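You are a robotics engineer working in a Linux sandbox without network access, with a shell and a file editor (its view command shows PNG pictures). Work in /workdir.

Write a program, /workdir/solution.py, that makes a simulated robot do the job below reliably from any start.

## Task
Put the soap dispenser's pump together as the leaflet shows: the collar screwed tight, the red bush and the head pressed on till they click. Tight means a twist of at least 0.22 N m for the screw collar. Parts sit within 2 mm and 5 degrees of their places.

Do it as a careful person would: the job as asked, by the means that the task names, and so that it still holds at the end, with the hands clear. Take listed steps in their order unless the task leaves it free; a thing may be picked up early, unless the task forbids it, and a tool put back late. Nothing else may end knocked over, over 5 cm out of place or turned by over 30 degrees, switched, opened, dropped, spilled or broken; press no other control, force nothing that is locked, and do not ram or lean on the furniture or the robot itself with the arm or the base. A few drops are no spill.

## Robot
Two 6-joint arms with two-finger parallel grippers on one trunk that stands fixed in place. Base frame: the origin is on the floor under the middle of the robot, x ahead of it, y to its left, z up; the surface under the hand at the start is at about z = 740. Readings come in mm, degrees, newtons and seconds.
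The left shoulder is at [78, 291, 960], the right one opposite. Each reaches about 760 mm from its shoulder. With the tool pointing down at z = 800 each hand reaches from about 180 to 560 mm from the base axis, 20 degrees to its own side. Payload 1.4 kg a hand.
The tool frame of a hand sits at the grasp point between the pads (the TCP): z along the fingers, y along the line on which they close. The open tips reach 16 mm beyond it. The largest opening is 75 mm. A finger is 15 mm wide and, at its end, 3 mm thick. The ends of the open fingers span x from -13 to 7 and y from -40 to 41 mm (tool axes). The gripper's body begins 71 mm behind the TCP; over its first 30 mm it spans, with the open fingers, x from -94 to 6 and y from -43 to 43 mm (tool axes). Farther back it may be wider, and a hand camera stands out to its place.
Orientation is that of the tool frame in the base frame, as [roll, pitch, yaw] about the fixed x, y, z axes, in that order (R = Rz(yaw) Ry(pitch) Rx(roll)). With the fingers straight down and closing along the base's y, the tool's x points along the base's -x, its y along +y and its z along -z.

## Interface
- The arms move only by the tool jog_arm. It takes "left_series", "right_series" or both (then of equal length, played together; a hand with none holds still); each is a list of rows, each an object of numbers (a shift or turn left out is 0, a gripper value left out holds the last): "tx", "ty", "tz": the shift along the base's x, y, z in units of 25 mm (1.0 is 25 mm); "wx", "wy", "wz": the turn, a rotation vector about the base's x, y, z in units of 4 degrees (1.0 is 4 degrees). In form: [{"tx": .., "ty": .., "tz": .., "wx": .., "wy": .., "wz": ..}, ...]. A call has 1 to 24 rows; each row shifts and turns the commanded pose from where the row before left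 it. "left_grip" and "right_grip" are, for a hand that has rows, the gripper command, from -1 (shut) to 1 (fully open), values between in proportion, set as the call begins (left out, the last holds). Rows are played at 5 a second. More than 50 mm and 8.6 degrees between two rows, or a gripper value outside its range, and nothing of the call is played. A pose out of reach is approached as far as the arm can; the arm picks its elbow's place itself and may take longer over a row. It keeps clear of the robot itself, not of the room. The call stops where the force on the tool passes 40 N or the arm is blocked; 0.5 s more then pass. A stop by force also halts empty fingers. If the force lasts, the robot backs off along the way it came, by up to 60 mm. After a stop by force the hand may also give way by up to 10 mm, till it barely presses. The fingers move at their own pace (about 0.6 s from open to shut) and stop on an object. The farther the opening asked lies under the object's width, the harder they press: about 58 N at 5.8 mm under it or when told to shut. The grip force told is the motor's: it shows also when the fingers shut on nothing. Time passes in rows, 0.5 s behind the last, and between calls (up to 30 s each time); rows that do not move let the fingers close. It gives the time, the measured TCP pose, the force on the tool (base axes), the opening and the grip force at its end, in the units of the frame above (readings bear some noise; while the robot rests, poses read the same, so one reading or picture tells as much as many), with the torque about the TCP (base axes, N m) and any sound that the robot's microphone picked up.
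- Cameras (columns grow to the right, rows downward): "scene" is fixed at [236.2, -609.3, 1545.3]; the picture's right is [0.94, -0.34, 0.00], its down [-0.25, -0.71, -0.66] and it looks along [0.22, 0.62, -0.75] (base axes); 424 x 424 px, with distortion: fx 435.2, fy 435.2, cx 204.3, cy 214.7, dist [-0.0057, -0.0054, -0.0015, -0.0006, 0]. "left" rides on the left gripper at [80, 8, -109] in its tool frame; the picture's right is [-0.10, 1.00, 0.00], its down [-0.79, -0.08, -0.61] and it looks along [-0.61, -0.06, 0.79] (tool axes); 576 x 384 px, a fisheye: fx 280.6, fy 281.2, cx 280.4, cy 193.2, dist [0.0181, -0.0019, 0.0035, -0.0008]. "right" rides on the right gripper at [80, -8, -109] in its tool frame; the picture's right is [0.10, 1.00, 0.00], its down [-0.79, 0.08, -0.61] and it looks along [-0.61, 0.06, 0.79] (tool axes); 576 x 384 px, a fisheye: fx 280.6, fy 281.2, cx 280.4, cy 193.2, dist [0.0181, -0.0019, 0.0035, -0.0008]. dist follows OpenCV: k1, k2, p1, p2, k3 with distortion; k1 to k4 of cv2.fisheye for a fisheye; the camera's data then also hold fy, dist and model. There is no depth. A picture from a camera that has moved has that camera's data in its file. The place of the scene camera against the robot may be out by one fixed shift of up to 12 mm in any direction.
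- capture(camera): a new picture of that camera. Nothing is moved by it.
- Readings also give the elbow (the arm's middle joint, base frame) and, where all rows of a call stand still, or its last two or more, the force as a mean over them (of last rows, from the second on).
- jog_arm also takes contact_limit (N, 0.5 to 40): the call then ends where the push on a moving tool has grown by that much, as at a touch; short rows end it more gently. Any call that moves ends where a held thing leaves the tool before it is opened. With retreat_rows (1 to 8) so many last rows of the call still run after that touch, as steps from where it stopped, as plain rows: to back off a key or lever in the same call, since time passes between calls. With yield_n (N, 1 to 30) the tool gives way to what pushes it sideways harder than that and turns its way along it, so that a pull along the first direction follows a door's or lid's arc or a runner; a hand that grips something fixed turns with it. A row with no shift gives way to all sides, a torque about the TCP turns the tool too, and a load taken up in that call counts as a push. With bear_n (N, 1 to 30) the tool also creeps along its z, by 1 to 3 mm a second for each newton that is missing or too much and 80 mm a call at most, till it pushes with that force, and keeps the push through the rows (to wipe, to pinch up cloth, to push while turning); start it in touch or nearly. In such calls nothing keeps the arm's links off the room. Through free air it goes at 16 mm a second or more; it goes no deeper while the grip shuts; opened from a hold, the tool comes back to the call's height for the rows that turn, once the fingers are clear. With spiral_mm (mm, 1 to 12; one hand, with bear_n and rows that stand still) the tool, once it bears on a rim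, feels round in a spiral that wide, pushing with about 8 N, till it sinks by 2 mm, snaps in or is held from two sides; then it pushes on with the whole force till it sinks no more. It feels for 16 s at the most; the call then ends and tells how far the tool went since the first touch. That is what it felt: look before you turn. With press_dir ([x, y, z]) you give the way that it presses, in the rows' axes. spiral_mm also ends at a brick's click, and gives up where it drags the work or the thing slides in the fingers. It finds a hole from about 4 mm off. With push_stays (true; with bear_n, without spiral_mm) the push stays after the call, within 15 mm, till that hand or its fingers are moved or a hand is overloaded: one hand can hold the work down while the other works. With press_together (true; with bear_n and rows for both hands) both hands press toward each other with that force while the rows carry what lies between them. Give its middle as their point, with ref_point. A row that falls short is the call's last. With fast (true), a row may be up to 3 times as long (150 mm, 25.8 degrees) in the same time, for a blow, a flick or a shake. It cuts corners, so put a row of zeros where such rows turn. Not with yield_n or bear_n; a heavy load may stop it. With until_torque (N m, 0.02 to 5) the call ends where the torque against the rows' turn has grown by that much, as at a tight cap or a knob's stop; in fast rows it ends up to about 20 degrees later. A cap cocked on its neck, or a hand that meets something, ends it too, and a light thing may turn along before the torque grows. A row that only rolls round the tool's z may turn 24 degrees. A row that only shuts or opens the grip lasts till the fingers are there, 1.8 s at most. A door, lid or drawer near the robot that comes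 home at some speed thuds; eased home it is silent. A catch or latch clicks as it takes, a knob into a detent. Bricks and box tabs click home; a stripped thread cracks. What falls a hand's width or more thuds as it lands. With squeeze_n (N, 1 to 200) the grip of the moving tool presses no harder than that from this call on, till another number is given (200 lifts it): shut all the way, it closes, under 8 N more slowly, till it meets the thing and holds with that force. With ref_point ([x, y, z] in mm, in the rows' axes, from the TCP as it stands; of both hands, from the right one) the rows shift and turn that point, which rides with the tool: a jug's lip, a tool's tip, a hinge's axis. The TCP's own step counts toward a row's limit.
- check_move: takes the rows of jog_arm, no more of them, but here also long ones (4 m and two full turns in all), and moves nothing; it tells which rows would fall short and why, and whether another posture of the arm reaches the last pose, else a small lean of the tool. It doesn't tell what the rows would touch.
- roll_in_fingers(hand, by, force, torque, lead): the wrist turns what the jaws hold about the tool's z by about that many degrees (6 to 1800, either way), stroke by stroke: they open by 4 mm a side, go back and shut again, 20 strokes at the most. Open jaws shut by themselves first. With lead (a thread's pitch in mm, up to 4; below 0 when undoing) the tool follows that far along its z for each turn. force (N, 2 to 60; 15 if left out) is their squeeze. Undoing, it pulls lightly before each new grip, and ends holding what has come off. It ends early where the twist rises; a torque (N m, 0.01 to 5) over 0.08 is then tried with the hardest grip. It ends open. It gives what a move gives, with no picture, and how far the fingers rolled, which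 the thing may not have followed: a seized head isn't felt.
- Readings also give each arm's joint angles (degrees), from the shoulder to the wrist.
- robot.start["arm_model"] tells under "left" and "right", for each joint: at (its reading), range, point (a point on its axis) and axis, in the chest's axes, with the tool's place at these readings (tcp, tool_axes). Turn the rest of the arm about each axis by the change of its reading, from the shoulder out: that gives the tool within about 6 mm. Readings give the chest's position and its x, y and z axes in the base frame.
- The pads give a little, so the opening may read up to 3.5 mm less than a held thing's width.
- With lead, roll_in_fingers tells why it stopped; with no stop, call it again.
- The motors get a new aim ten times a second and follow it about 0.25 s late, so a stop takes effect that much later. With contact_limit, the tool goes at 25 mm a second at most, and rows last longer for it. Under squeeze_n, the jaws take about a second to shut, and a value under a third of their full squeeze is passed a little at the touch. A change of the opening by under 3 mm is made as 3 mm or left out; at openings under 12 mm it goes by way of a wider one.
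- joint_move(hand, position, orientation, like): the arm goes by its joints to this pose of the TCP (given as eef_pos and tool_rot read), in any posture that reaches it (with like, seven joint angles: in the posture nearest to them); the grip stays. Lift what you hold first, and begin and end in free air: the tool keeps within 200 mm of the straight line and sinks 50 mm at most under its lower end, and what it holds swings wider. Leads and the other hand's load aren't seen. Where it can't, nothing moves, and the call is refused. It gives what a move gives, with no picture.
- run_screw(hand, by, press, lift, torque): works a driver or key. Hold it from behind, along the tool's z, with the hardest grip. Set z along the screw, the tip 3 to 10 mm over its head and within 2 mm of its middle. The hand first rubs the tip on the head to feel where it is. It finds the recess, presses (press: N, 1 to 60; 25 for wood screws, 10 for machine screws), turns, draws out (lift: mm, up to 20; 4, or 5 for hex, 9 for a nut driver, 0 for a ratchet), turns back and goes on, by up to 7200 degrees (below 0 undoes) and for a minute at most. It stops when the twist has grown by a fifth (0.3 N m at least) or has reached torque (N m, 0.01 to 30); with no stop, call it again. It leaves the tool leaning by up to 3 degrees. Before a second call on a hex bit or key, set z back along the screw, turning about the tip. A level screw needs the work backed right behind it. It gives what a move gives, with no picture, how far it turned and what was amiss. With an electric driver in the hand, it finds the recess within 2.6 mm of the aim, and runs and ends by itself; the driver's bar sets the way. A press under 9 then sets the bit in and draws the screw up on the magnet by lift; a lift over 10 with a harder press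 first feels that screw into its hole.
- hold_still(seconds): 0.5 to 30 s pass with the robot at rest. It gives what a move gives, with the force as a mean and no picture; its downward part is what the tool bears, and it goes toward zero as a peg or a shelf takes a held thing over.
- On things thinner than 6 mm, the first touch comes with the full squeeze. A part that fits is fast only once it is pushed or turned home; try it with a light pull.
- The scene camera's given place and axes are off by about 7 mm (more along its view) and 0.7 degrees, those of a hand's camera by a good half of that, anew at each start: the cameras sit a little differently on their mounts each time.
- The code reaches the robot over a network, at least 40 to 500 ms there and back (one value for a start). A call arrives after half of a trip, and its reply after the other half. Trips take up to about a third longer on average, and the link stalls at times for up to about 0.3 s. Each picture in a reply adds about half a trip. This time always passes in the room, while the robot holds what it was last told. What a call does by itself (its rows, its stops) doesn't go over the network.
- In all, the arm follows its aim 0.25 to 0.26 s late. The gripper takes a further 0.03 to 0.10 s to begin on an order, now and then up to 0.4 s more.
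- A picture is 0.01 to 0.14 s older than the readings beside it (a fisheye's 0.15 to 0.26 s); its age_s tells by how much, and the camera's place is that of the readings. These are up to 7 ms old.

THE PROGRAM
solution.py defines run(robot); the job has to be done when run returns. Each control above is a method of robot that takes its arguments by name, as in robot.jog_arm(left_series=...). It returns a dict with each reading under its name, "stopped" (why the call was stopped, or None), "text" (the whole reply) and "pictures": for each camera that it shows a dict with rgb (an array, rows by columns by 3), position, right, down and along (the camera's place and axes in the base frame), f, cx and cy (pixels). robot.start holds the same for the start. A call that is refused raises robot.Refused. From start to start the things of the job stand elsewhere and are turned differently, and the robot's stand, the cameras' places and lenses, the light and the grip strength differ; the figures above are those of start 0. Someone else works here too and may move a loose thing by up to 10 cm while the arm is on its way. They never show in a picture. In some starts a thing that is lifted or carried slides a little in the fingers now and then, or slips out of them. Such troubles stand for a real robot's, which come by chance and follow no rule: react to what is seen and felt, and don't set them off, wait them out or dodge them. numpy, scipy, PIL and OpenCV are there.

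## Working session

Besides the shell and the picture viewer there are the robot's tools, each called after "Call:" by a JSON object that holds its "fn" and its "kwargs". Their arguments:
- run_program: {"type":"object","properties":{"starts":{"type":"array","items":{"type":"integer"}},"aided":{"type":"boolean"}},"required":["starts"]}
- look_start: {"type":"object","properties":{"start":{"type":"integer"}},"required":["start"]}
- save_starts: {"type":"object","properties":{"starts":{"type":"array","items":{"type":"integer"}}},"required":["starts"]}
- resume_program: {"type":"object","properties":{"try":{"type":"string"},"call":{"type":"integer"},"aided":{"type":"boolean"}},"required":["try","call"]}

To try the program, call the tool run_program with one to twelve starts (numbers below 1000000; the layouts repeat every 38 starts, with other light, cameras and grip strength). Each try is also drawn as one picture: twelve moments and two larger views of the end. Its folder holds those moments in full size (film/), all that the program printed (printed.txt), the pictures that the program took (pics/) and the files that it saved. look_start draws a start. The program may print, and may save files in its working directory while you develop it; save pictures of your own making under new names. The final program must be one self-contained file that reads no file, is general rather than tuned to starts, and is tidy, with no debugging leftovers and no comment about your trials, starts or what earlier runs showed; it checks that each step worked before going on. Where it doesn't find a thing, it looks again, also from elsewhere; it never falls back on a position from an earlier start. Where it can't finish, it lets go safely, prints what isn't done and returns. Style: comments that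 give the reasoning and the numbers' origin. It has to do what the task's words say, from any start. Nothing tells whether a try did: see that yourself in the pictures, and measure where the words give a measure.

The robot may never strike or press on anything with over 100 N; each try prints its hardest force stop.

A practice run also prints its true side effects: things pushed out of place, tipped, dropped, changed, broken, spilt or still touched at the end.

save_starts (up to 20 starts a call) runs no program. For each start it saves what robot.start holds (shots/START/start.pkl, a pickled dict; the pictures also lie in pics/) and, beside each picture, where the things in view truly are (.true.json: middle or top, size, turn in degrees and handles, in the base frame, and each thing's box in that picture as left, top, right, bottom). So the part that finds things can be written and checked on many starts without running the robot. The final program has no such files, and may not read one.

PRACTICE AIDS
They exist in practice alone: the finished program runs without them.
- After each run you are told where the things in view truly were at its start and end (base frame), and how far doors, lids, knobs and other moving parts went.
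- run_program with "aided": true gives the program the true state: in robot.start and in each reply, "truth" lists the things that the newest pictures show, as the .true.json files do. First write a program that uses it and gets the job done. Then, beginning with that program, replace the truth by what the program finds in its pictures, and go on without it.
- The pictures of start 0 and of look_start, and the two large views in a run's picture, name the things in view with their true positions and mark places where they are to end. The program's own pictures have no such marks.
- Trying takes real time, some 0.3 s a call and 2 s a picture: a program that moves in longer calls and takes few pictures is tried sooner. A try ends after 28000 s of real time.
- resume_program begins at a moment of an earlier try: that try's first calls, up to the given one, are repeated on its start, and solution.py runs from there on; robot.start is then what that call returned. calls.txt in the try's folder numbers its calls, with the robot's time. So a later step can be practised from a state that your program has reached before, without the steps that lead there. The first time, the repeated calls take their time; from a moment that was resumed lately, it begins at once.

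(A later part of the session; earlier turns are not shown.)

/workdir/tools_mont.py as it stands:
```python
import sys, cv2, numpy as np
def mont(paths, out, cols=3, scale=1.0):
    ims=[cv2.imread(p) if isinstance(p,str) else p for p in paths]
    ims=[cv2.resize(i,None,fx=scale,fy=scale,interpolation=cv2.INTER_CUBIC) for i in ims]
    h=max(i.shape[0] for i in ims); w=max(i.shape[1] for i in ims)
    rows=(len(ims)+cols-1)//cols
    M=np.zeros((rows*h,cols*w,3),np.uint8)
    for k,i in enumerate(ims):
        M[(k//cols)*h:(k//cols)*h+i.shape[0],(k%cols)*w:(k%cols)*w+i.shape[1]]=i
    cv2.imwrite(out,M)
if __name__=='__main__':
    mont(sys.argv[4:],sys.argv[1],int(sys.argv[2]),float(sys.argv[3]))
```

Call:
{"fn": "save_starts", "kwargs": {"starts": [20,21,22,23,24,25,26,27,28,29,30,31,32,33,34,35,36,37,38,39]}}

```text
shots/20: start.pkl, pics/000_scene.true.json, pics/000_right.true.json, pics/000_left.true.json
shots/21: start.pkl, pics/000_scene.true.json, pics/000_right.true.json, pics/000_left.true.json
shots/22: start.pkl, pics/000_scene.true.json, pics/000_right.true.json, pics/000_left.true.json
shots/23: start.pkl, pics/000_scene.true.json, pics/000_right.true.json, pics/000_left.true.json
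shots/24: start.pkl, pics/000_scene.true.json, pics/000_right.true.json, pics/000_left.true.json
shots/25: start.pkl, pics/000_scene.true.json, pics/000_right.true.json, pics/000_left.true.json
shots/26: start.pkl, pics/000_scene.true.json, pics/000_right.true.json, pics/000_left.true.json
shots/27: start.pkl, pics/000_scene.true.json, pics/000_right.true.json, pics/000_left.true.json
shots/28: start.pkl, pics/000_scene.true.json, pics/000_right.true.json, pics/000_left.true.json
shots/29: start.pkl, pics/000_scene.true.json, pics/000_right.true.json, pics/000_left.true.json
shots/30: start.pkl, pics/000_scene.true.json, pics/000_right.true.json, pics/000_left.true.json
shots/31: start.pkl, pics/000_scene.true.json, pics/000_right.true.json, pics/000_left.true.json
shots/32: start.pkl, pics/000_scene.true.json, pics/000_right.true.json, pics/000_left.true.json
shots/33: start.pkl, pics/000_scene.true.json, pics/000_right.true.json, pics/000_left.true.json
shots/34: start.pkl, pics/000_scene.true.json, pics/000_right.true.json, pics/000_left.true.json
shots/35: start.pkl, pics/000_scene.true.json, pics/000_right.true.json, pics/000_left.true.json
shots/36: start.pkl, pics/000_scene.true.json, pics/000_right.true.json, pics/000_left.true.json
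shots/37: start.pkl, pics/000_scene.true.json, pics/000_right.true.json, pics/000_left.true.json
shots/38: start.pkl, pics/000_scene.true.json, pics/000_right.true.json, pics/000_left.true.json
shots/39: start.pkl, pics/000_scene.true.json, pics/000_right.true.json, pics/000_left.true.json
```

View /workdir/tmp/m.png

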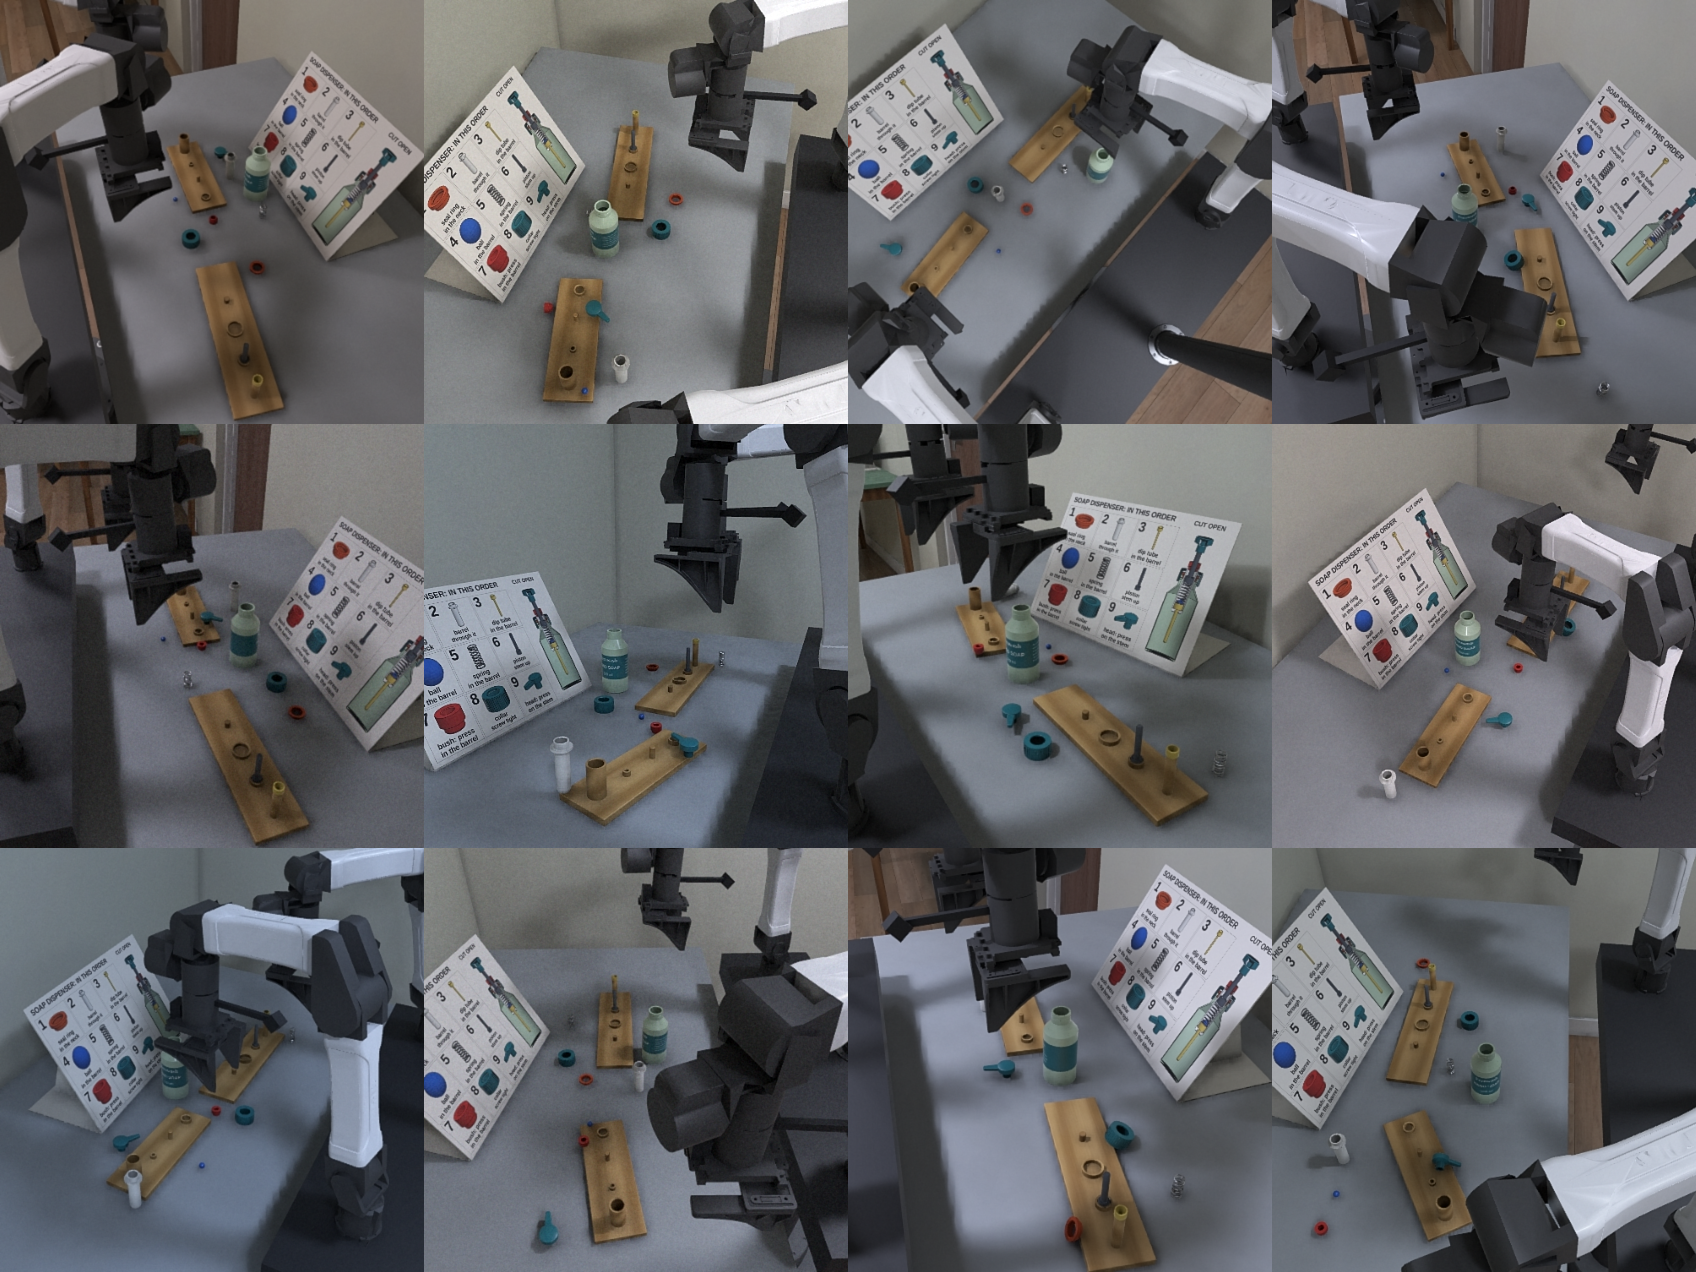

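```bash
cd /workdir; cat > tools_truth.py <<'E'
import json
def truth(s):
    T={}
    for c in ['scene','left','right']:
        for t in json.load(open(f'/workdir/shots/{s}/pics/000_{c}.true.json'))['things']:
            n=t['name']
            if n=='drying board': n='board%d'%t['size'][0]
            T[n]=t
    return T
E
python3 - <<'E'
from tools_truth import truth
A={s:truth(s) for s in range(40)}
for n in ['soap dispenser','seal ring','pump barrel','dip tube','valve ball','pump spring','pump piston','guide bush','screw collar','pump head','board256','board320']:
    print('==',n)
    out=[]
    for s in range(40):
        t=A[s].get(n)
        out.append(f"{s}:" + (f"({t['centre'][0]:.0f},{t['centre'][1]:.0f},{t['centre'][2]:.0f})" + (f"T{t['tilt']}" if t['tilt'] else '') if t else '-'))
    print(' '.join(out))
E
python3 tools_mont.py tmp/m.png 5 0.9 shots/{12,13,14,15,16,17,18,19,20,21,22,23,24,25,26,27,28,29,30,31,32,33,34,35,36}/pics/000_scene.png
```

```text
== soap dispenser
0:(618,87,811) 1:(536,-88,811) 2:(348,-244,811) 3:(424,-28,811) 4:(516,-29,811) 5:(554,-124,811) 6:(439,6,811) 7:(519,82,811) 8:(549,10,811) 9:(371,-128,811) 10:(456,7,811) 11:(395,-52,811) 12:(434,-225,811) 13:(432,35,811) 14:(532,-76,811) 15:(389,11,811) 16:(532,15,811) 17:(665,121,811) 18:(315,117,811) 19:(516,-1,811) 20:(465,-37,811) 21:(448,74,811) 22:(568,39,811) 23:(562,5,811) 24:(550,-267,811) 25:(365,-81,811) 26:(287,138,811) 27:(392,78,811) 28:(463,-124,811) 29:(327,64,811) 30:(333,-193,811) 31:(467,150,811) 32:(544,17,811) 33:(545,10,811) 34:(461,66,811) 35:(390,-4,811) 36:(431,-108,811) 37:(550,259,811) 38:(618,87,811) 39:(536,-88,811)
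== seal ring
0:(526,-128,745) 1:(415,-260,745) 2:(424,-38,745) 3:(441,-348,745) 4:(569,-213,745) 5:(525,-282,745) 6:(526,15,745) 7:(577,-16,745) 8:(552,-155,745) 9:(536,-44,745) 10:(373,-322,754)T61 11:(597,-441,745) 12:(430,-341,745) 13:(555,111,745) 14:(449,-166,751)T33 15:(408,-60,745) 16:(415,-35,745) 17:(545,-71,745) 18:(589,77,745) 19:(405,-180,753)T58 20:(597,-72,745) 21:(604,-224,751)T38 22:(458,-32,752)T46 23:(289,-37,745) 24:(642,-344,745) 25:(647,-403,745) 26:(562,66,745) 27:(307,-163,745) 28:(398,-286,757) 29:(518,-278,752)T44 30:(552,-360,745) 31:(567,115,745) 32:(414,18,745) 33:(408,-287,751)T35 34:(667,-278,745) 35:(516,74,745) 36:(466,-285,757) 37:(528,-65,757) 38:(526,-128,745) 39:(415,-260,745)
== pump barrel
0:(580,164,780) 1:(422,190,780) 2:(499,-14,780) 3:(602,233,780) 4:(554,174,780) 5:(435,273,792) 6:(590,377,753)T86 7:(484,480,780) 8:(445,340,780) 9:(413,-13,780) 10:(370,263,780) 11:(647,138,780) 12:(577,334,753)T86 13:(547,370,780) 14:(560,131,753)T86 15:(425,91,780) 16:(460,367,780) 17:(574,306,780) 18:(518,123,780) 19:(382,281,780) 20:(417,247,780) 21:(551,380,780) 22:(565,113,780) 23:(534,312,780) 24:(337,306,780) 25:(473,288,780) 26:(437,479,780) 27:(574,339,780) 28:(391,-139,780) 29:(424,390,792) 30:(554,3,780) 31:(499,268,792) 32:(556,268,753)T86 33:(293,45,780) 34:(423,217,780) 35:(465,168,780) 36:(432,113,780) 37:(487,469,780) 38:(580,164,780) 39:(422,190,780)
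== dip tube
0:(408,-378,789) 1:(565,-455,789) 2:(509,-390,789) 3:(521,-360,789) 4:(448,-413,789) 5:(423,-326,789) 6:(449,-371,789) 7:(392,-280,789) 8:(455,-298,789) 9:(468,-374,789) 10:(419,-358,789) 11:(554,-344,789) 12:(602,-415,789) 13:(421,-309,789) 14:(432,-459,789) 15:(584,-309,789) 16:(460,-398,789) 17:(436,-361,789) 18:(349,-286,789) 19:(455,-348,789) 20:(508,-436,789) 21:(538,-323,789) 22:(494,-313,789) 23:(455,-348,789) 24:(456,-424,789) 25:(533,-350,789) 26:(448,-265,789) 27:(545,-355,789) 28:(384,-467,789) 29:(467,-318,789) 30:(437,-403,789) 31:(570,-223,789) 32:(438,-343,789) 33:(463,-348,789) 34:(505,-298,789) 35:(551,-338,789) 36:(493,-467,789) 37:(482,-249,789) 38:(408,-378,789) 39:(565,-455,789)
== valve ball
0:(420,132,746) 1:(477,236,758) 2:(403,96,746) 3:(415,174,746) 4:(354,80,746) 5:(434,-3,746) 6:(536,73,746) 7:- 8:(382,198,746) 9:(519,100,758) 10:- 11:(641,210,746) 12:(598,323,746) 13:(554,214,746) 14:(542,19,746) 15:- 16:(367,272,746) 17:(416,261,746) 18:(371,248,746) 19:(516,310,746) 20:(485,321,746) 21:(648,353,746)T148 22:- 23:(455,213,746) 24:(451,85,758) 25:(526,238,758) 26:(423,205,758) 27:(423,184,746) 28:(502,246,746) 29:- 30:(381,235,746) 31:- 32:- 33:(381,347,746) 34:(591,0,746) 35:(600,252,746) 36:- 37:- 38:(420,132,746) 39:(477,236,758)
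== pump spring
0:(603,9,758) 1:(589,-171,748)T90 2:(421,-188,758) 3:(563,-478,758) 4:(379,-86,758) 5:(370,-394,758) 6:(544,-374,758) 7:(396,-48,770) 8:(390,-325,758) 9:(587,-259,758) 10:(538,-299,758) 11:(476,-100,758) 12:(550,-150,770) 13:(557,-221,758) 14:(526,-494,758) 15:(423,-152,758) 16:(534,-378,758) 17:(398,-238,770) 18:(552,-131,758) 19:(492,-225,770) 20:(406,-234,758) 21:(651,-329,758) 22:(427,147,758) 23:(540,-196,758) 24:(490,-90,758) 25:(636,95,758) 26:(376,-19,758) 27:(468,-397,758) 28:(344,-463,770) 29:(526,25,758) 30:(400,-95,758) 31:(536,-176,770) 32:(359,-122,758) 33:(373,-229,758) 34:(443,-246,758) 35:(607,55,758) 36:(588,-127,758) 37:(467,-309,758) 38:(603,9,758) 39:(589,-171,748)T90
== pump piston
0:(416,-314,785) 1:(555,-392,785) 2:(509,-326,785) 3:(534,-298,785) 4:(441,-350,785) 5:(422,-262,785) 6:(450,-307,785) 7:(395,-216,785) 8:(455,-234,785) 9:(468,-310,785) 10:(426,-294,785) 11:(556,-280,785) 12:(589,-353,785) 13:(410,-246,785) 14:(424,-395,785) 15:(576,-245,785) 16:(461,-334,785) 17:(435,-297,785) 18:(337,-223,785) 19:(455,-284,785) 20:(504,-372,785) 21:(545,-260,785) 22:(475,-252,785) 23:(455,-284,785) 24:(455,-360,785) 25:(517,-288,785) 26:(447,-201,785) 27:(552,-291,785) 28:(377,-403,785) 29:(465,-254,785) 30:(438,-339,785) 31:(570,-159,785) 32:(436,-279,785) 33:(463,-284,785) 34:(505,-234,785) 35:(544,-274,785) 36:(494,-403,785) 37:(483,-185,785) 38:(416,-314,785) 39:(555,-392,785)
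== guide bush
0:(486,36,747)T180 1:(603,91,750)T90 2:(423,311,747) 3:(579,62,747)T180 4:(436,31,747) 5:(388,34,747) 6:(398,118,759) 7:(392,66,747) 8:(431,37,747) 9:(529,147,759) 10:(428,377,747) 11:(647,278,747) 12:(454,19,747) 13:(419,329,747) 14:(527,-6,747)T180 15:(478,438,747) 16:(366,-207,747) 17:(577,89,747) 18:(382,215,747) 19:(536,98,747) 20:(522,207,759) 21:(632,-2,747) 22:(590,238,747) 23:(537,93,747) 24:(461,165,747) 25:(544,-17,747) 26:(537,-7,747) 27:(526,200,759) 28:(317,39,759) 29:(495,101,747) 30:(501,-73,747) 31:(444,496,747) 32:(366,208,747) 33:(445,32,747) 34:(589,340,759) 35:(603,-10,747) 36:(585,-327,747) 37:(520,83,747) 38:(486,36,747)T180 39:(603,91,750)T90
== screw collar
0:(415,-6,751) 1:(428,-159,751) 2:(573,6,751) 3:(503,-161,759)T23 4:(559,-126,751) 5:(524,-13,751) 6:(351,-197,751) 7:(337,-107,758)T20 8:(368,25,751) 9:(586,-115,751) 10:(496,-180,759)T24 11:(452,-246,751) 12:(464,160,751) 13:(336,-26,759)T24 14:(358,76,751) 15:(513,-261,757)T19 16:(498,-209,763) 17:(365,-419,751) 18:(239,-80,751) 19:(551,-281,751) 20:(604,-392,751) 21:(478,-339,758)T22 22:(405,-232,758)T22 23:(551,-258,751) 24:(366,-207,751) 25:(653,214,751) 26:(392,-250,759)T27 27:(503,-20,751) 28:(290,-189,751) 29:(535,-189,751) 30:(540,-148,751) 31:(417,-205,751) 32:(532,-110,751) 33:(558,-215,751) 34:(411,-101,751) 35:(430,-271,751) 36:(561,-489,751) 37:(437,90,751) 38:(415,-6,751) 39:(428,-159,751)
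== pump head
0:(595,241,753) 1:(497,86,765) 2:(616,277,753) 3:(603,-4,753) 4:(478,106,765) 5:(313,101,765) 6:(348,-118,753) 7:(365,228,753) 8:(545,217,753) 9:(579,327,753) 10:(350,38,753) 11:(448,136,762)T90 12:(480,91,753) 13:(314,309,753) 14:(375,-101,753) 15:(582,368,753) 16:(378,24,753) 17:(492,336,753) 18:(550,345,753) 19:(357,-60,753) 20:(586,214,753) 21:(543,210,753) 22:(581,343,753) 23:(469,143,753) 24:(374,9,753) 25:(646,22,753) 26:(419,156,765) 27:(604,58,753) 28:(553,-144,753) 29:(345,296,753) 30:(261,74,753) 31:(406,258,753) 32:(373,283,753) 33:(547,260,753) 34:(549,49,753) 35:(462,414,753) 36:(605,207,753) 37:(351,338,753) 38:(595,241,753) 39:(497,86,765)
== board256
0:(495,200,771) 1:- 2:(493,204,771) 3:(503,162,771) 4:(436,173,771) 5:(361,170,771) 6:(464,233,771) 7:(455,300,771) 8:(474,196,771) 9:(476,217,771) 10:(431,213,771) 11:(486,144,771) 12:- 13:(361,274,771) 14:(451,102,771) 15:(505,250,771) 16:(455,200,771) 17:(505,150,771) 18:(455,250,771) 19:(351,143,771) 20:(505,150,771) 21:(597,165,771) 22:(505,250,771) 23:(398,198,771) 24:(399,170,771) 25:(562,177,771) 26:(384,227,771) 27:(501,212,771) 28:(346,-15,771) 29:(413,279,771) 30:(315,70,771) 31:(473,341,771) 32:(455,200,771) 33:(348,178,771) 34:(584,254,771) 35:(403,240,771) 36:(505,100,771) 37:(418,284,771) 38:(495,200,771) 39:-
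== board320
0:(423,-251,777) 1:(544,-329,777) 2:(508,-262,777) 3:- 4:(434,-286,777) 5:(422,-198,777) 6:(451,-243,777) 7:(398,-152,777) 8:(455,-170,777) 9:(468,-246,777) 10:(432,-230,777) 11:- 12:(577,-290,777) 13:(400,-182,777) 14:(416,-332,777) 15:(569,-181,777) 16:(461,-270,777) 17:(434,-233,777) 18:(326,-160,777) 19:(455,-220,777) 20:(500,-308,777) 21:- 22:(456,-191,777) 23:(455,-220,777) 24:(455,-296,777) 25:(502,-226,777) 26:(447,-137,777) 27:(558,-227,777) 28:(371,-340,777) 29:(463,-190,777) 30:(438,-275,777) 31:- 32:(435,-215,777) 33:(464,-220,777) 34:- 35:(538,-210,777) 36:(495,-339,777) 37:(484,-121,777) 38:(423,-251,777) 39:(544,-329,777)
```

View /workdir/tmp/m.png

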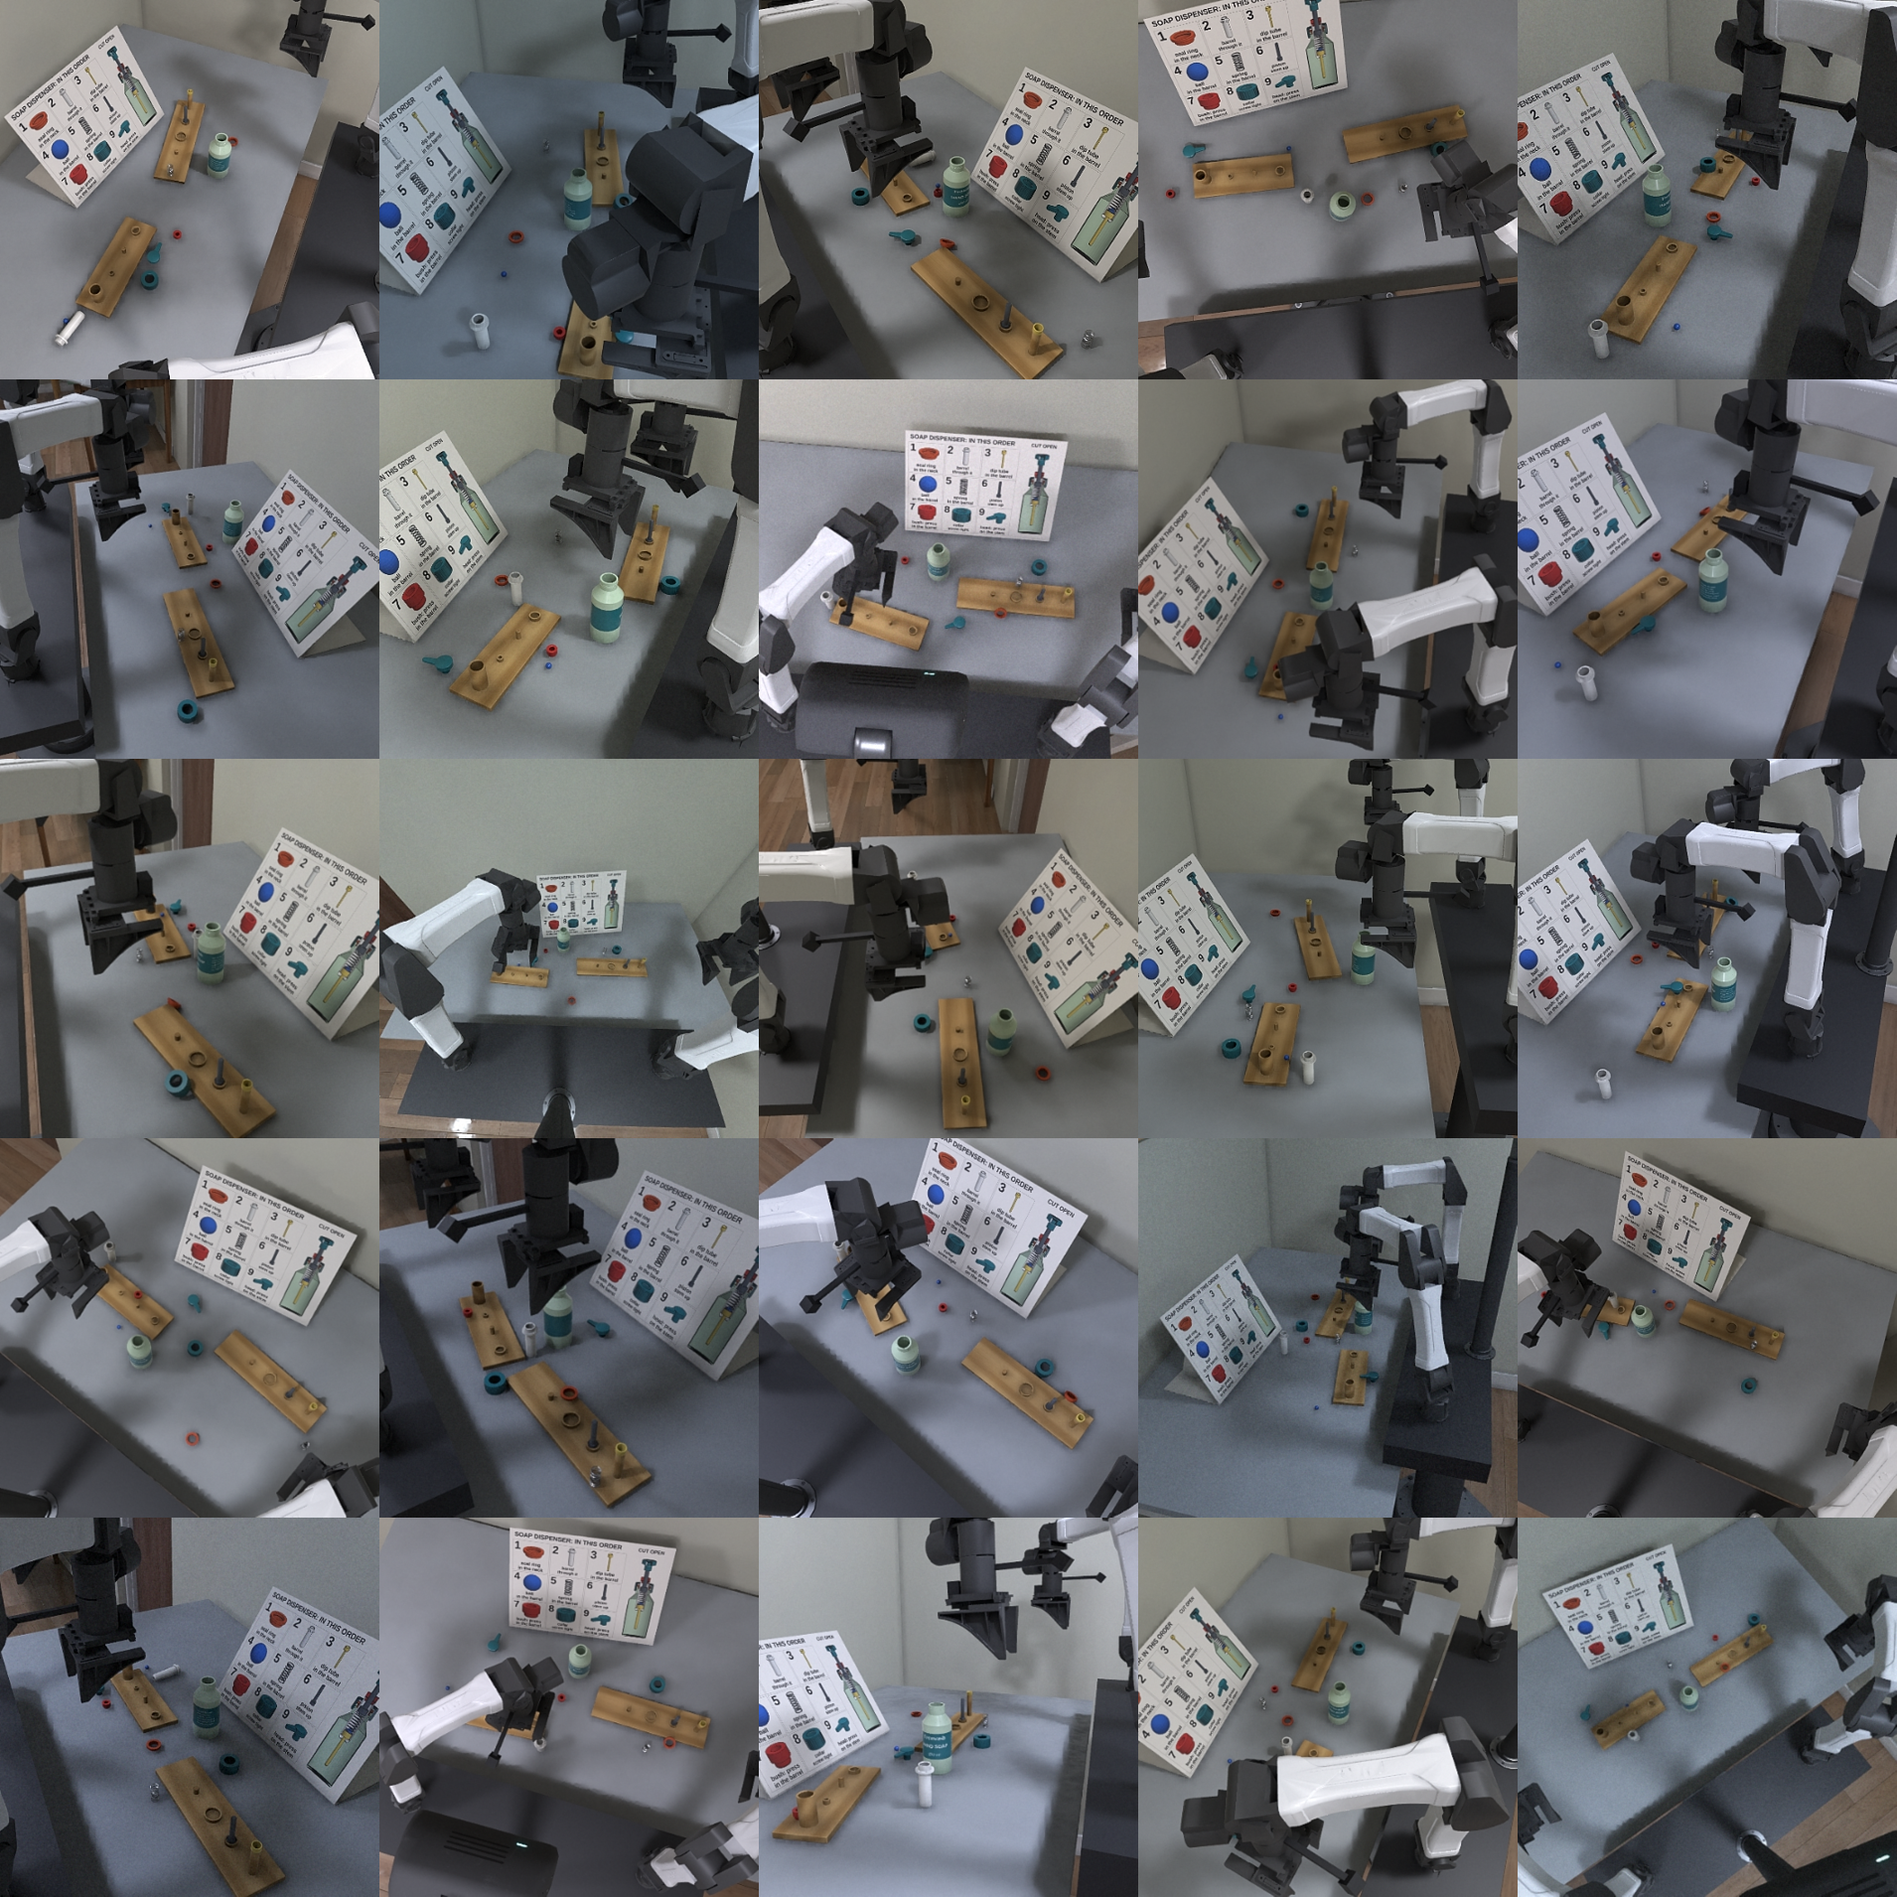

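```bash
cd /workdir; cat > solution.py <<'E'
import numpy as np, time, os, sys
from scipy.spatial.transform import Rotation as Rot
def pose(r,h):
    return np.array(r[h+'_eef_pos'],float), Rot.from_euler('xyz',r[h+'_tool_rot'],degrees=True)
def run(robot):
    print(os.getcwd(), os.cpu_count(), sys.version, [m for m in dir(robot) if not m.startswith('_')])
    r=robot.start
    print(r.get('truth'))
    def go(h,p,R,r,grip=None):
        p0,R0=pose(r,h)
        d=np.array(p)-p0; w=(R*R0.inv()).as_rotvec(degrees=True)
        n=int(max(np.linalg.norm(d)/30,np.linalg.norm(w)/6,1))+1
        row=dict(zip(['tx','ty','tz','wx','wy','wz'],[float(v) for v in np.r_[d/n/25,w/n/4]]))
        kw={h+'_series':[row]*n}
        if grip is not None: kw[h+'_grip']=grip
        t=time.time()
        r=robot.jog_arm(**kw)
        print('real',time.time()-t,'target',p,R.as_euler('xyz',degrees=True)); print(r['text']); print(list(r.keys()), list(r['pictures'].keys()))
        return r
    down=Rot.from_euler('xyz',[180,0,180],degrees=True)
    def ori(yaw,pitch): return Rot.from_euler('z',yaw,degrees=True)*Rot.from_euler('y',-pitch,degrees=True)*down
    r=go('right',[480,-100,980],ori(0,35),r)
    t=time.time(); c=robot.capture(camera='right'); print('cap',time.time()-t,c['text'],list(c.keys()))
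    r=go('right',[600,-100,950],ori(0,40),r)
    c=robot.capture(camera='right')
    r=go('right',[620,-160,930],ori(0,40),r)
    c=robot.capture(camera='right')
    c=robot.capture(camera='scene')
    print(robot.check_move(right_series=[{'tx':8}])['text'])
    print(robot.hold_still(seconds=1)['text'])
E
```

```text
(no output)
```

Call:
{"fn": "run_program", "kwargs": {"starts": [4], "aided": true}}

```text
start 4: the program ran to its end; ended at 9 s after 9 calls; force stops 0; side effects: none; picture: runs/004_start4/film.png
truly, at the start (base frame, mm): soap dispenser middle [516.0, -29.0, 811.0], turned 96.0 degrees; seal ring middle [569.0, -213.0, 745.0], turned 28.0 degrees; pump barrel middle [554.0, 174.0, 780.0], turned 119.0 degrees; dip tube middle [448.0, -413.0, 789.0], turned -83.0 degrees; valve ball middle [354.0, 80.0, 746.0], turned 103.0 degrees; pump spring middle [379.0, -86.0, 758.0], turned -132.0 degrees; pump piston middle [441.0, -350.0, 785.0], turned -83.0 degrees; guide bush middle [436.0, 31.0, 747.0], turned 68.0 degrees; screw collar middle [559.0, -126.0, 751.0], turned -116.0 degrees; pump head middle [478.0, 106.0, 765.0], turned 52.0 degrees; drying board middle [434.0, -286.0, 777.0], turned -83.0 degrees; drying board middle [436.0, 173.0, 771.0], turned -88.0 degrees
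truly, at the end (base frame, mm): soap dispenser middle [516.0, -29.0, 811.0], turned 96.0 degrees; seal ring middle [569.0, -213.0, 745.0], turned 28.0 degrees; pump barrel middle [554.0, 174.0, 780.0], turned 119.0 degrees; dip tube middle [448.0, -413.0, 789.0], turned -83.0 degrees; valve ball middle [354.0, 80.0, 746.0], turned 103.0 degrees; pump spring middle [379.0, -86.0, 758.0], turned -132.0 degrees; pump piston middle [441.0, -350.0, 785.0], turned -83.0 degrees; guide bush middle [436.0, 31.0, 747.0], turned 68.0 degrees; screw collar middle [559.0, -126.0, 751.0], turned -116.0 degrees; pump head middle [478.0, 106.0, 765.0], turned 52.0 degrees; leaflet middle [734.0, -112.0, 873.0], turned -85.0 degrees; drying board middle [434.0, -286.0, 777.0], turned -83.0 degrees; drying board middle [436.0, 173.0, 771.0], turned -88.0 degrees
t', 'left_wrist_force', 'left_moment', 'left_grip_width', 'left_grasp_force', 'left_joint angles', 'left_elbow', 'right_eef_pos', 'right_tool_rot', 'right_wrist_force', 'right_moment', 'right_grip_width', 'right_grasp_force', 'right_joint angles', 'right_elbow', "right joints allow a turn about the tool's z of", 'chest position', 'chest axes', 'truth', 'pictures'] []
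real 0.3528623580932617 target [620, -160, 930] [180.  40. 180.]
t: 6.3
left_eef_pos: [259.8, 86.7, 1012.7]
left_tool_rot: [180.0, 0.4, 179.8]
left_wrist_force: [-0.5, 0.4, -0.2]
left_moment: [0.01, -0.01, -0.02]
left_grip_width: 75.1
left_grasp_force: 0.0
left_joint angles: [41.3, 11.5, 0.0, 84.3, 83.8, 90.3, 41.1]
left_elbow: [115.0, 252.1, 1219.1]
right_eef_pos: [622.9, -159.3, 926.8]
right_tool_rot: [-179.5, 39.8, -179.5]
right_wrist_force: [4.7, 2.1, 1.4]
right_moment: [0.0, 0.05, -0.07]
right_grip_width: 75.1
right_grasp_force: 0.0
right_joint angles: [16.1, 46.6, 0.0, 57.3, 37.5, 100.5, 12.2]
right_elbow: [264.1, -241.0, 1141.1]
right joints allow a turn about the tool's z of: [100.0, -130.0]
chest position: [0.1, -0.0, 960.2]
chest axes: [[1.0, 0.0, 0.0], [0.0, 1.0, 0.0], [0.0, 0.0, 1.0]]
['stopped', 'text', 't', 'left_eef_pos', 'left_tool_rot', 'left_wrist_force', 'left_moment', 'left_grip_width', 'left_grasp_force', 'left_joint angles', 'left_elbow', 'right_eef_pos', 'right_tool_rot', 'right_wrist_force', 'right_moment', 'right_grip_width', 'right_grasp_force', 'right_joint angles', 'right_elbow', "right joints allow a turn about the tool's z of", 'chest position', 'chest axes', 'truth', 'pictures'] []
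right hand would fall short: row 1 (row 1: the arm is stretched; short by 158.0 mm and 0.0 degrees; no clear posture reaches the last pose from here)
t: 9.2
left_eef_pos: [259.8, 86.7, 1012.7]
left_tool_rot: [180.0, 0.4, 179.8]
left_wrist_force: [0.5, 0.3, -0.1]
left_mean force: [0.04, -0.2, 0.04]
left_moment: [0.01, -0.01, 0.0]
left_grip_width: 75.1
left_grasp_force: 0.1
left_joint angles: [41.3, 11.5, 0.0, 84.3, 83.8, 90.3, 41.1]
left_elbow: [115.0, 252.1, 1219.1]
right_eef_pos: [622.8, -160.0, 926.4]
right_tool_rot: [-179.4, 39.7, -179.6]
right_wrist_force: [2.9, 1.7, 1.3]
right_mean force: [2.46, 0.97, 1.1]
right_moment: [0.02, 0.02, -0.04]
right_grip_width: 75.1
right_grasp_force: 0.0
right_joint angles: [16.0, 46.6, 0.0, 57.3, 37.5, 100.5, 12.2]
right_elbow: [264.1, -241.0, 1141.1]
chest position: [0.1, -0.0, 960.2]
chest axes: [[1.0, 0.0, 0.0], [0.0, 1.0, 0.0], [0.0, 0.0, 1.0]]
```

```bash
cd /workdir; ls -R runs/004_start4 | head -50; cat runs/004_start4/calls.txt | cut -c1-200; head -c 600 runs/004_start4/printed.txt; echo; grep -E "^(real|cap|t:|right_eef|right_tool|right_wrist)" runs/004_start4/printed.txt; python3 tools_mont.py tmp/m.png 2 1.6 runs/004_start4/pics/*right.png
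```

```text
runs/004_start4:
calls.txt
film
film.png
pics
printed.txt
solution.py

runs/004_start4/film:
00_0s.png
01_0s.png
02_6s.png
03_6s.png
04_6s.png
05_6s.png
06_7s.png
07_7s.png
08_7s.png
09_7s.png
10_9s.png
11_9s.png

runs/004_start4/pics:
000_left.json
000_left.png
000_right.json
000_right.png
000_scene.json
000_scene.png
002_right.json
002_right.png
004_right.json
004_right.png
007_right.json
007_right.png
008_scene.json
008_scene.png
1 2.4 s jog_arm
2 2.7 s capture
3 4.5 s jog_arm
4 4.8 s capture
5 6.3 s jog_arm
6 6.7 s capture
7 7.0 s capture
8 7.4 s check_move
9 9.2 s hold_still
/workdir/runs/004_start4 2 3.13.15 (main, Aug  5 2026, 12:25:43) [GCC 15.3.0] ['Refused', 'start']
[{'name': 'soap dispenser', 'centre': [516.0, -29.0, 811.0], 'size': [60.0, 60.0, 142.0], 'yaw': 96.0, 'tilt': 0, 'foot_top_z': [740.0, 882.0]}, {'name': 'seal ring', 'centre': [569.0, -213.0, 745.0], 'size': [33.0, 33.0, 10.0], 'yaw': 28.0, 'tilt': 0, 'foot_top_z': [740.0, 750.0]}, {'name': 'pump barrel', 'centre': [554.0, 174.0, 780.0], 'size': [32.0, 30.0, 80.0], 'yaw': 119.0, 'tilt': 0, 'foot_top_z': [740.0, 820.0]}, {'name': 'dip tube', 'centre': [448.0, -413.0, 789.0], 'size': [16.0, 16.0, 
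real 0.5992324352264404 target [480, -100, 980] [180.  35. 180.]
t: 2.4
right_eef_pos: [478.2, -98.9, 983.1]
right_tool_rot: [179.7, 34.9, 179.6]
right_wrist_force: [1.1, 1.5, 1.4]
cap 0.7579314708709717 taken ['stopped', 'text', 'taken', 'truth', 'pictures']
real 0.4474608898162842 target [600, -100, 950] [180.  40. 180.]
t: 4.5
right_eef_pos: [600.7, -98.5, 951.0]
right_tool_rot: [179.9, 40.4, 179.7]
right_wrist_force: [-9.3, -3.7, -3.0]
real 0.3528623580932617 target [620, -160, 930] [180.  40. 180.]
t: 6.3
right_eef_pos: [622.9, -159.3, 926.8]
right_tool_rot: [-179.5, 39.8, -179.5]
right_wrist_force: [4.7, 2.1, 1.4]
t: 9.2
right_eef_pos: [622.8, -160.0, 926.4]
right_tool_rot: [-179.4, 39.7, -179.6]
right_wrist_force: [2.9, 1.7, 1.3]
```

View /workdir/tmp/m.png

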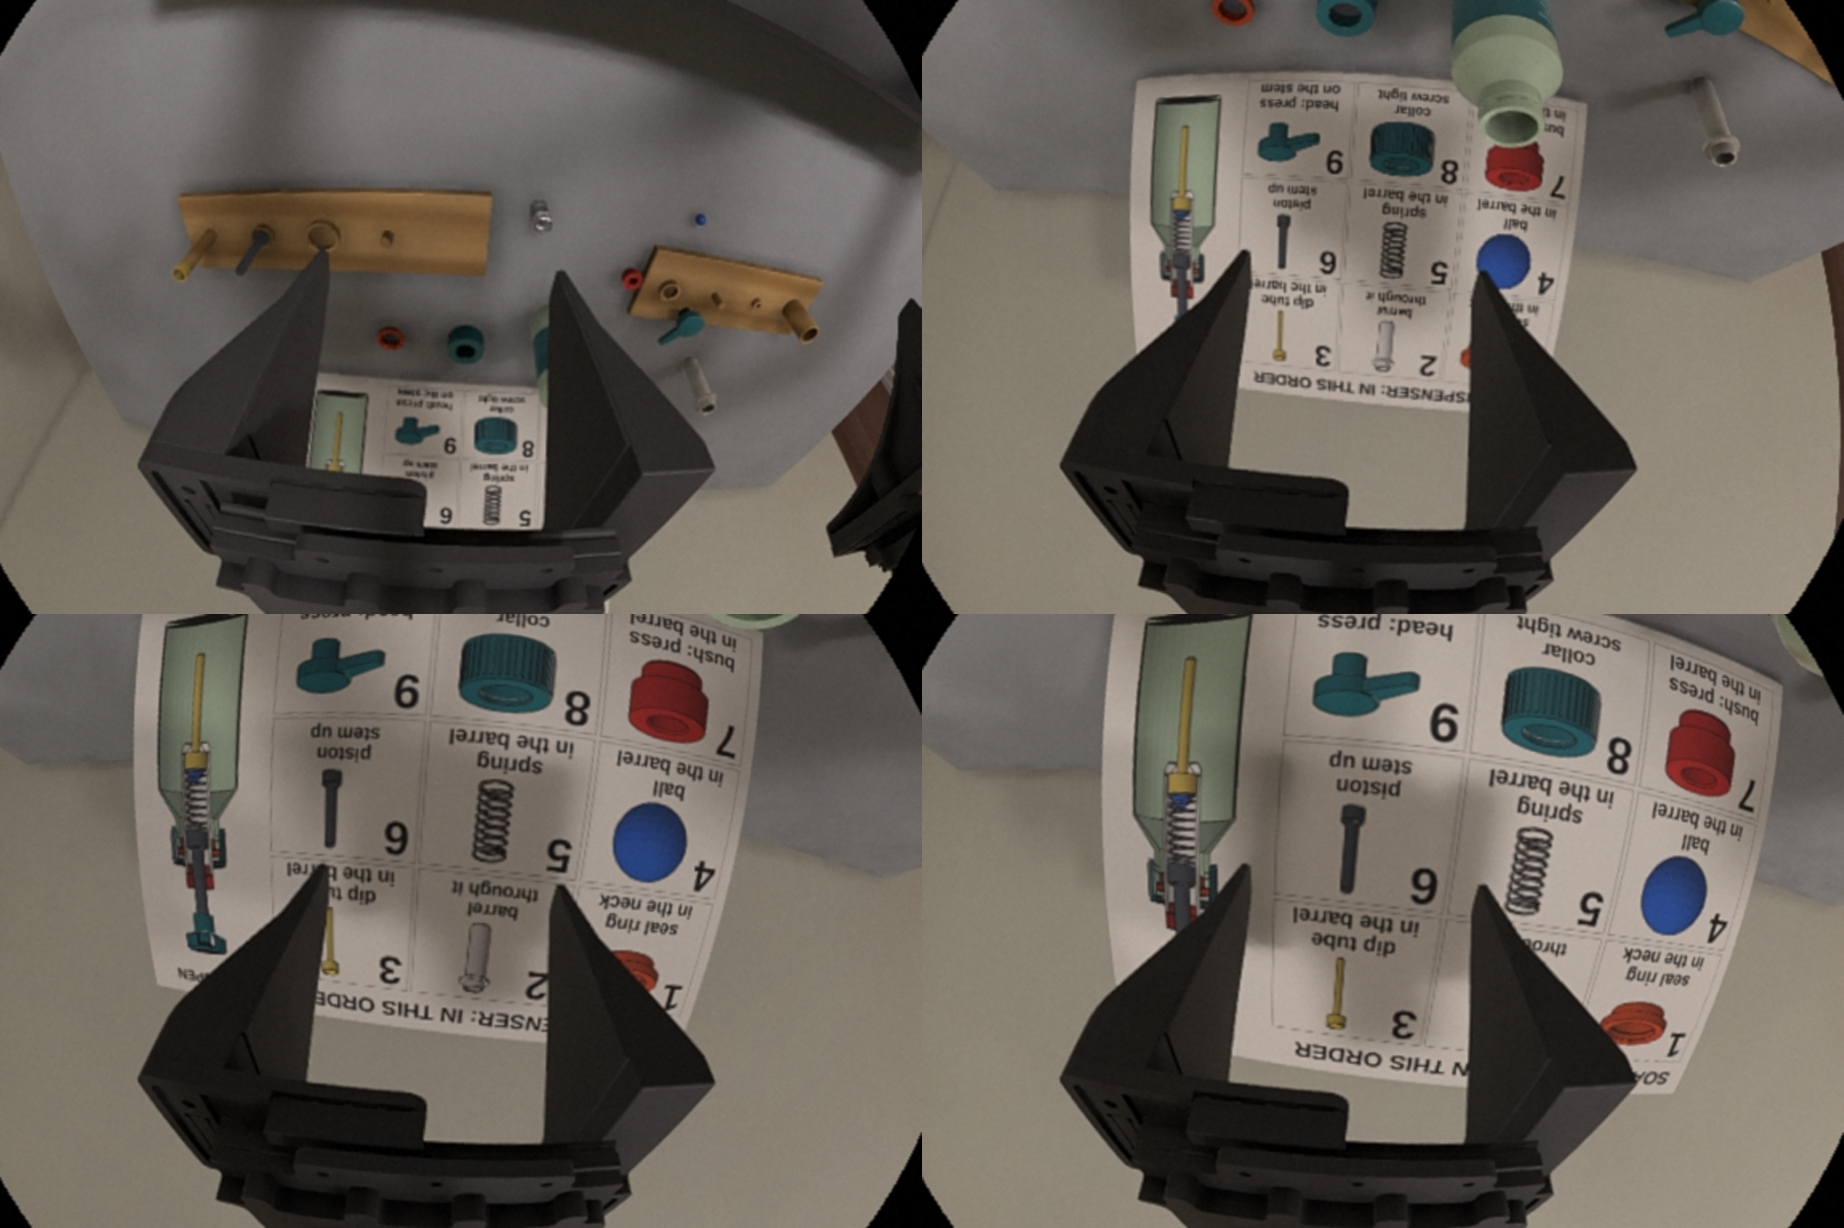

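```bash
cd /workdir; cat > x0.py <<'E'
import numpy as np, time, pickle
from scipy.spatial.transform import Rotation as Rot
DOWN=np.diag([-1.,1,-1])
def rv(v): return Rot.from_rotvec(v,degrees=True).as_matrix()
def ori(yaw,pitch,lean=0): return rv([0,0,yaw])@rv([0,-pitch,0])@rv([lean,0,0])@DOWN
class X:
    def __init__(s,robot):
        s.robot=robot; s.r=robot.start; s.log=[]
        s.cmd={h:s.pose(h) for h in ('left','right')}
    def pose(s,h):
        return np.array(s.r[h+'_eef_pos'],float), Rot.from_euler('xyz',s.r[h+'_tool_rot'],degrees=True).as_matrix()
    def rows(s,d,w,n): return [dict(zip(['tx','ty','tz','wx','wy','wz'],[float(v) for v in np.r_[np.array(d)/n/25,np.array(w)/n/4]]))]*n
    def step(s,h,d,w=(0,0,0),n=1,still=0,grip=None,**kw):
        kw[h+'_series']=s.rows(d,w,n)+[{'tx':0}]*still
        if grip is not None: kw[h+'_grip']=grip
        s.r=s.robot.jog_arm(**kw)
        if s.r['stopped']: print('STOP',s.r['stopped'])
        p,R=s.cmd[h]; s.cmd[h]=(p+d,rv(w)@R)
        return s.r
    def go(s,h,p,R,grip=None,still=1,**kw):
        p0,R0=s.cmd[h]
        d=np.array(p)-p0; w=Rot.from_matrix(R@R0.T).as_rotvec(degrees=True)
        n=min(23,int(max(np.linalg.norm(d)/30,np.linalg.norm(w)/6,1))+1)
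        return s.step(h,d,w,n,still,grip,**kw)
    def show(s,h,tag=''):
        p,R=s.pose(h); pc,Rc=s.cmd[h]
        print(tag,h,'t',s.r['t'],'pos',p,'err',np.round(p-pc,1),'rot err',np.round(Rot.from_matrix(R@Rc.T).as_rotvec(degrees=True),1),'F',s.r[h+'_wrist_force'],'q',s.r[h+'_joint angles'],'w',s.r[h+'_grip_width'])
    def cap(s,c,tag=''):
        r=s.robot.capture(camera=c)
        s.log.append(dict(tag=tag,cam=c,pic=r['pictures'][c],truth=r.get('truth'),r={k:v for k,v in s.r.items() if k not in('pictures','text')},cmd=dict(s.cmd)))
        return r
    def save(s): pickle.dump(s.log,open('log.pkl','wb'))
E
cat x0.py > solution.py; cat >> solution.py <<'E'
def run(robot):
    x=X(robot); h='right'
    x.go(h,[600,-200,980],ori(0,35)); x.show(h)
    for p in ([655,-240,915],[660,-240,880],[650,-240,850]):
        x.go(h,p,ori(0,35),still=3); x.show(h); x.cap(h,'leaf')
    x.go(h,[560,-200,980],ori(0,35)); x.show(h)
    x.go(h,[440,-100,920],ori(40,25),still=3); x.show(h)
    for ax in range(3):
        for sg in (1,-1):
            for k in range(8):
                d=np.zeros(3); d[ax]=sg*1.0
                x.step(h,d); x.show(h,f'ax{ax} {sg}')
    x.save()
E
```

```text
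(no output)
```

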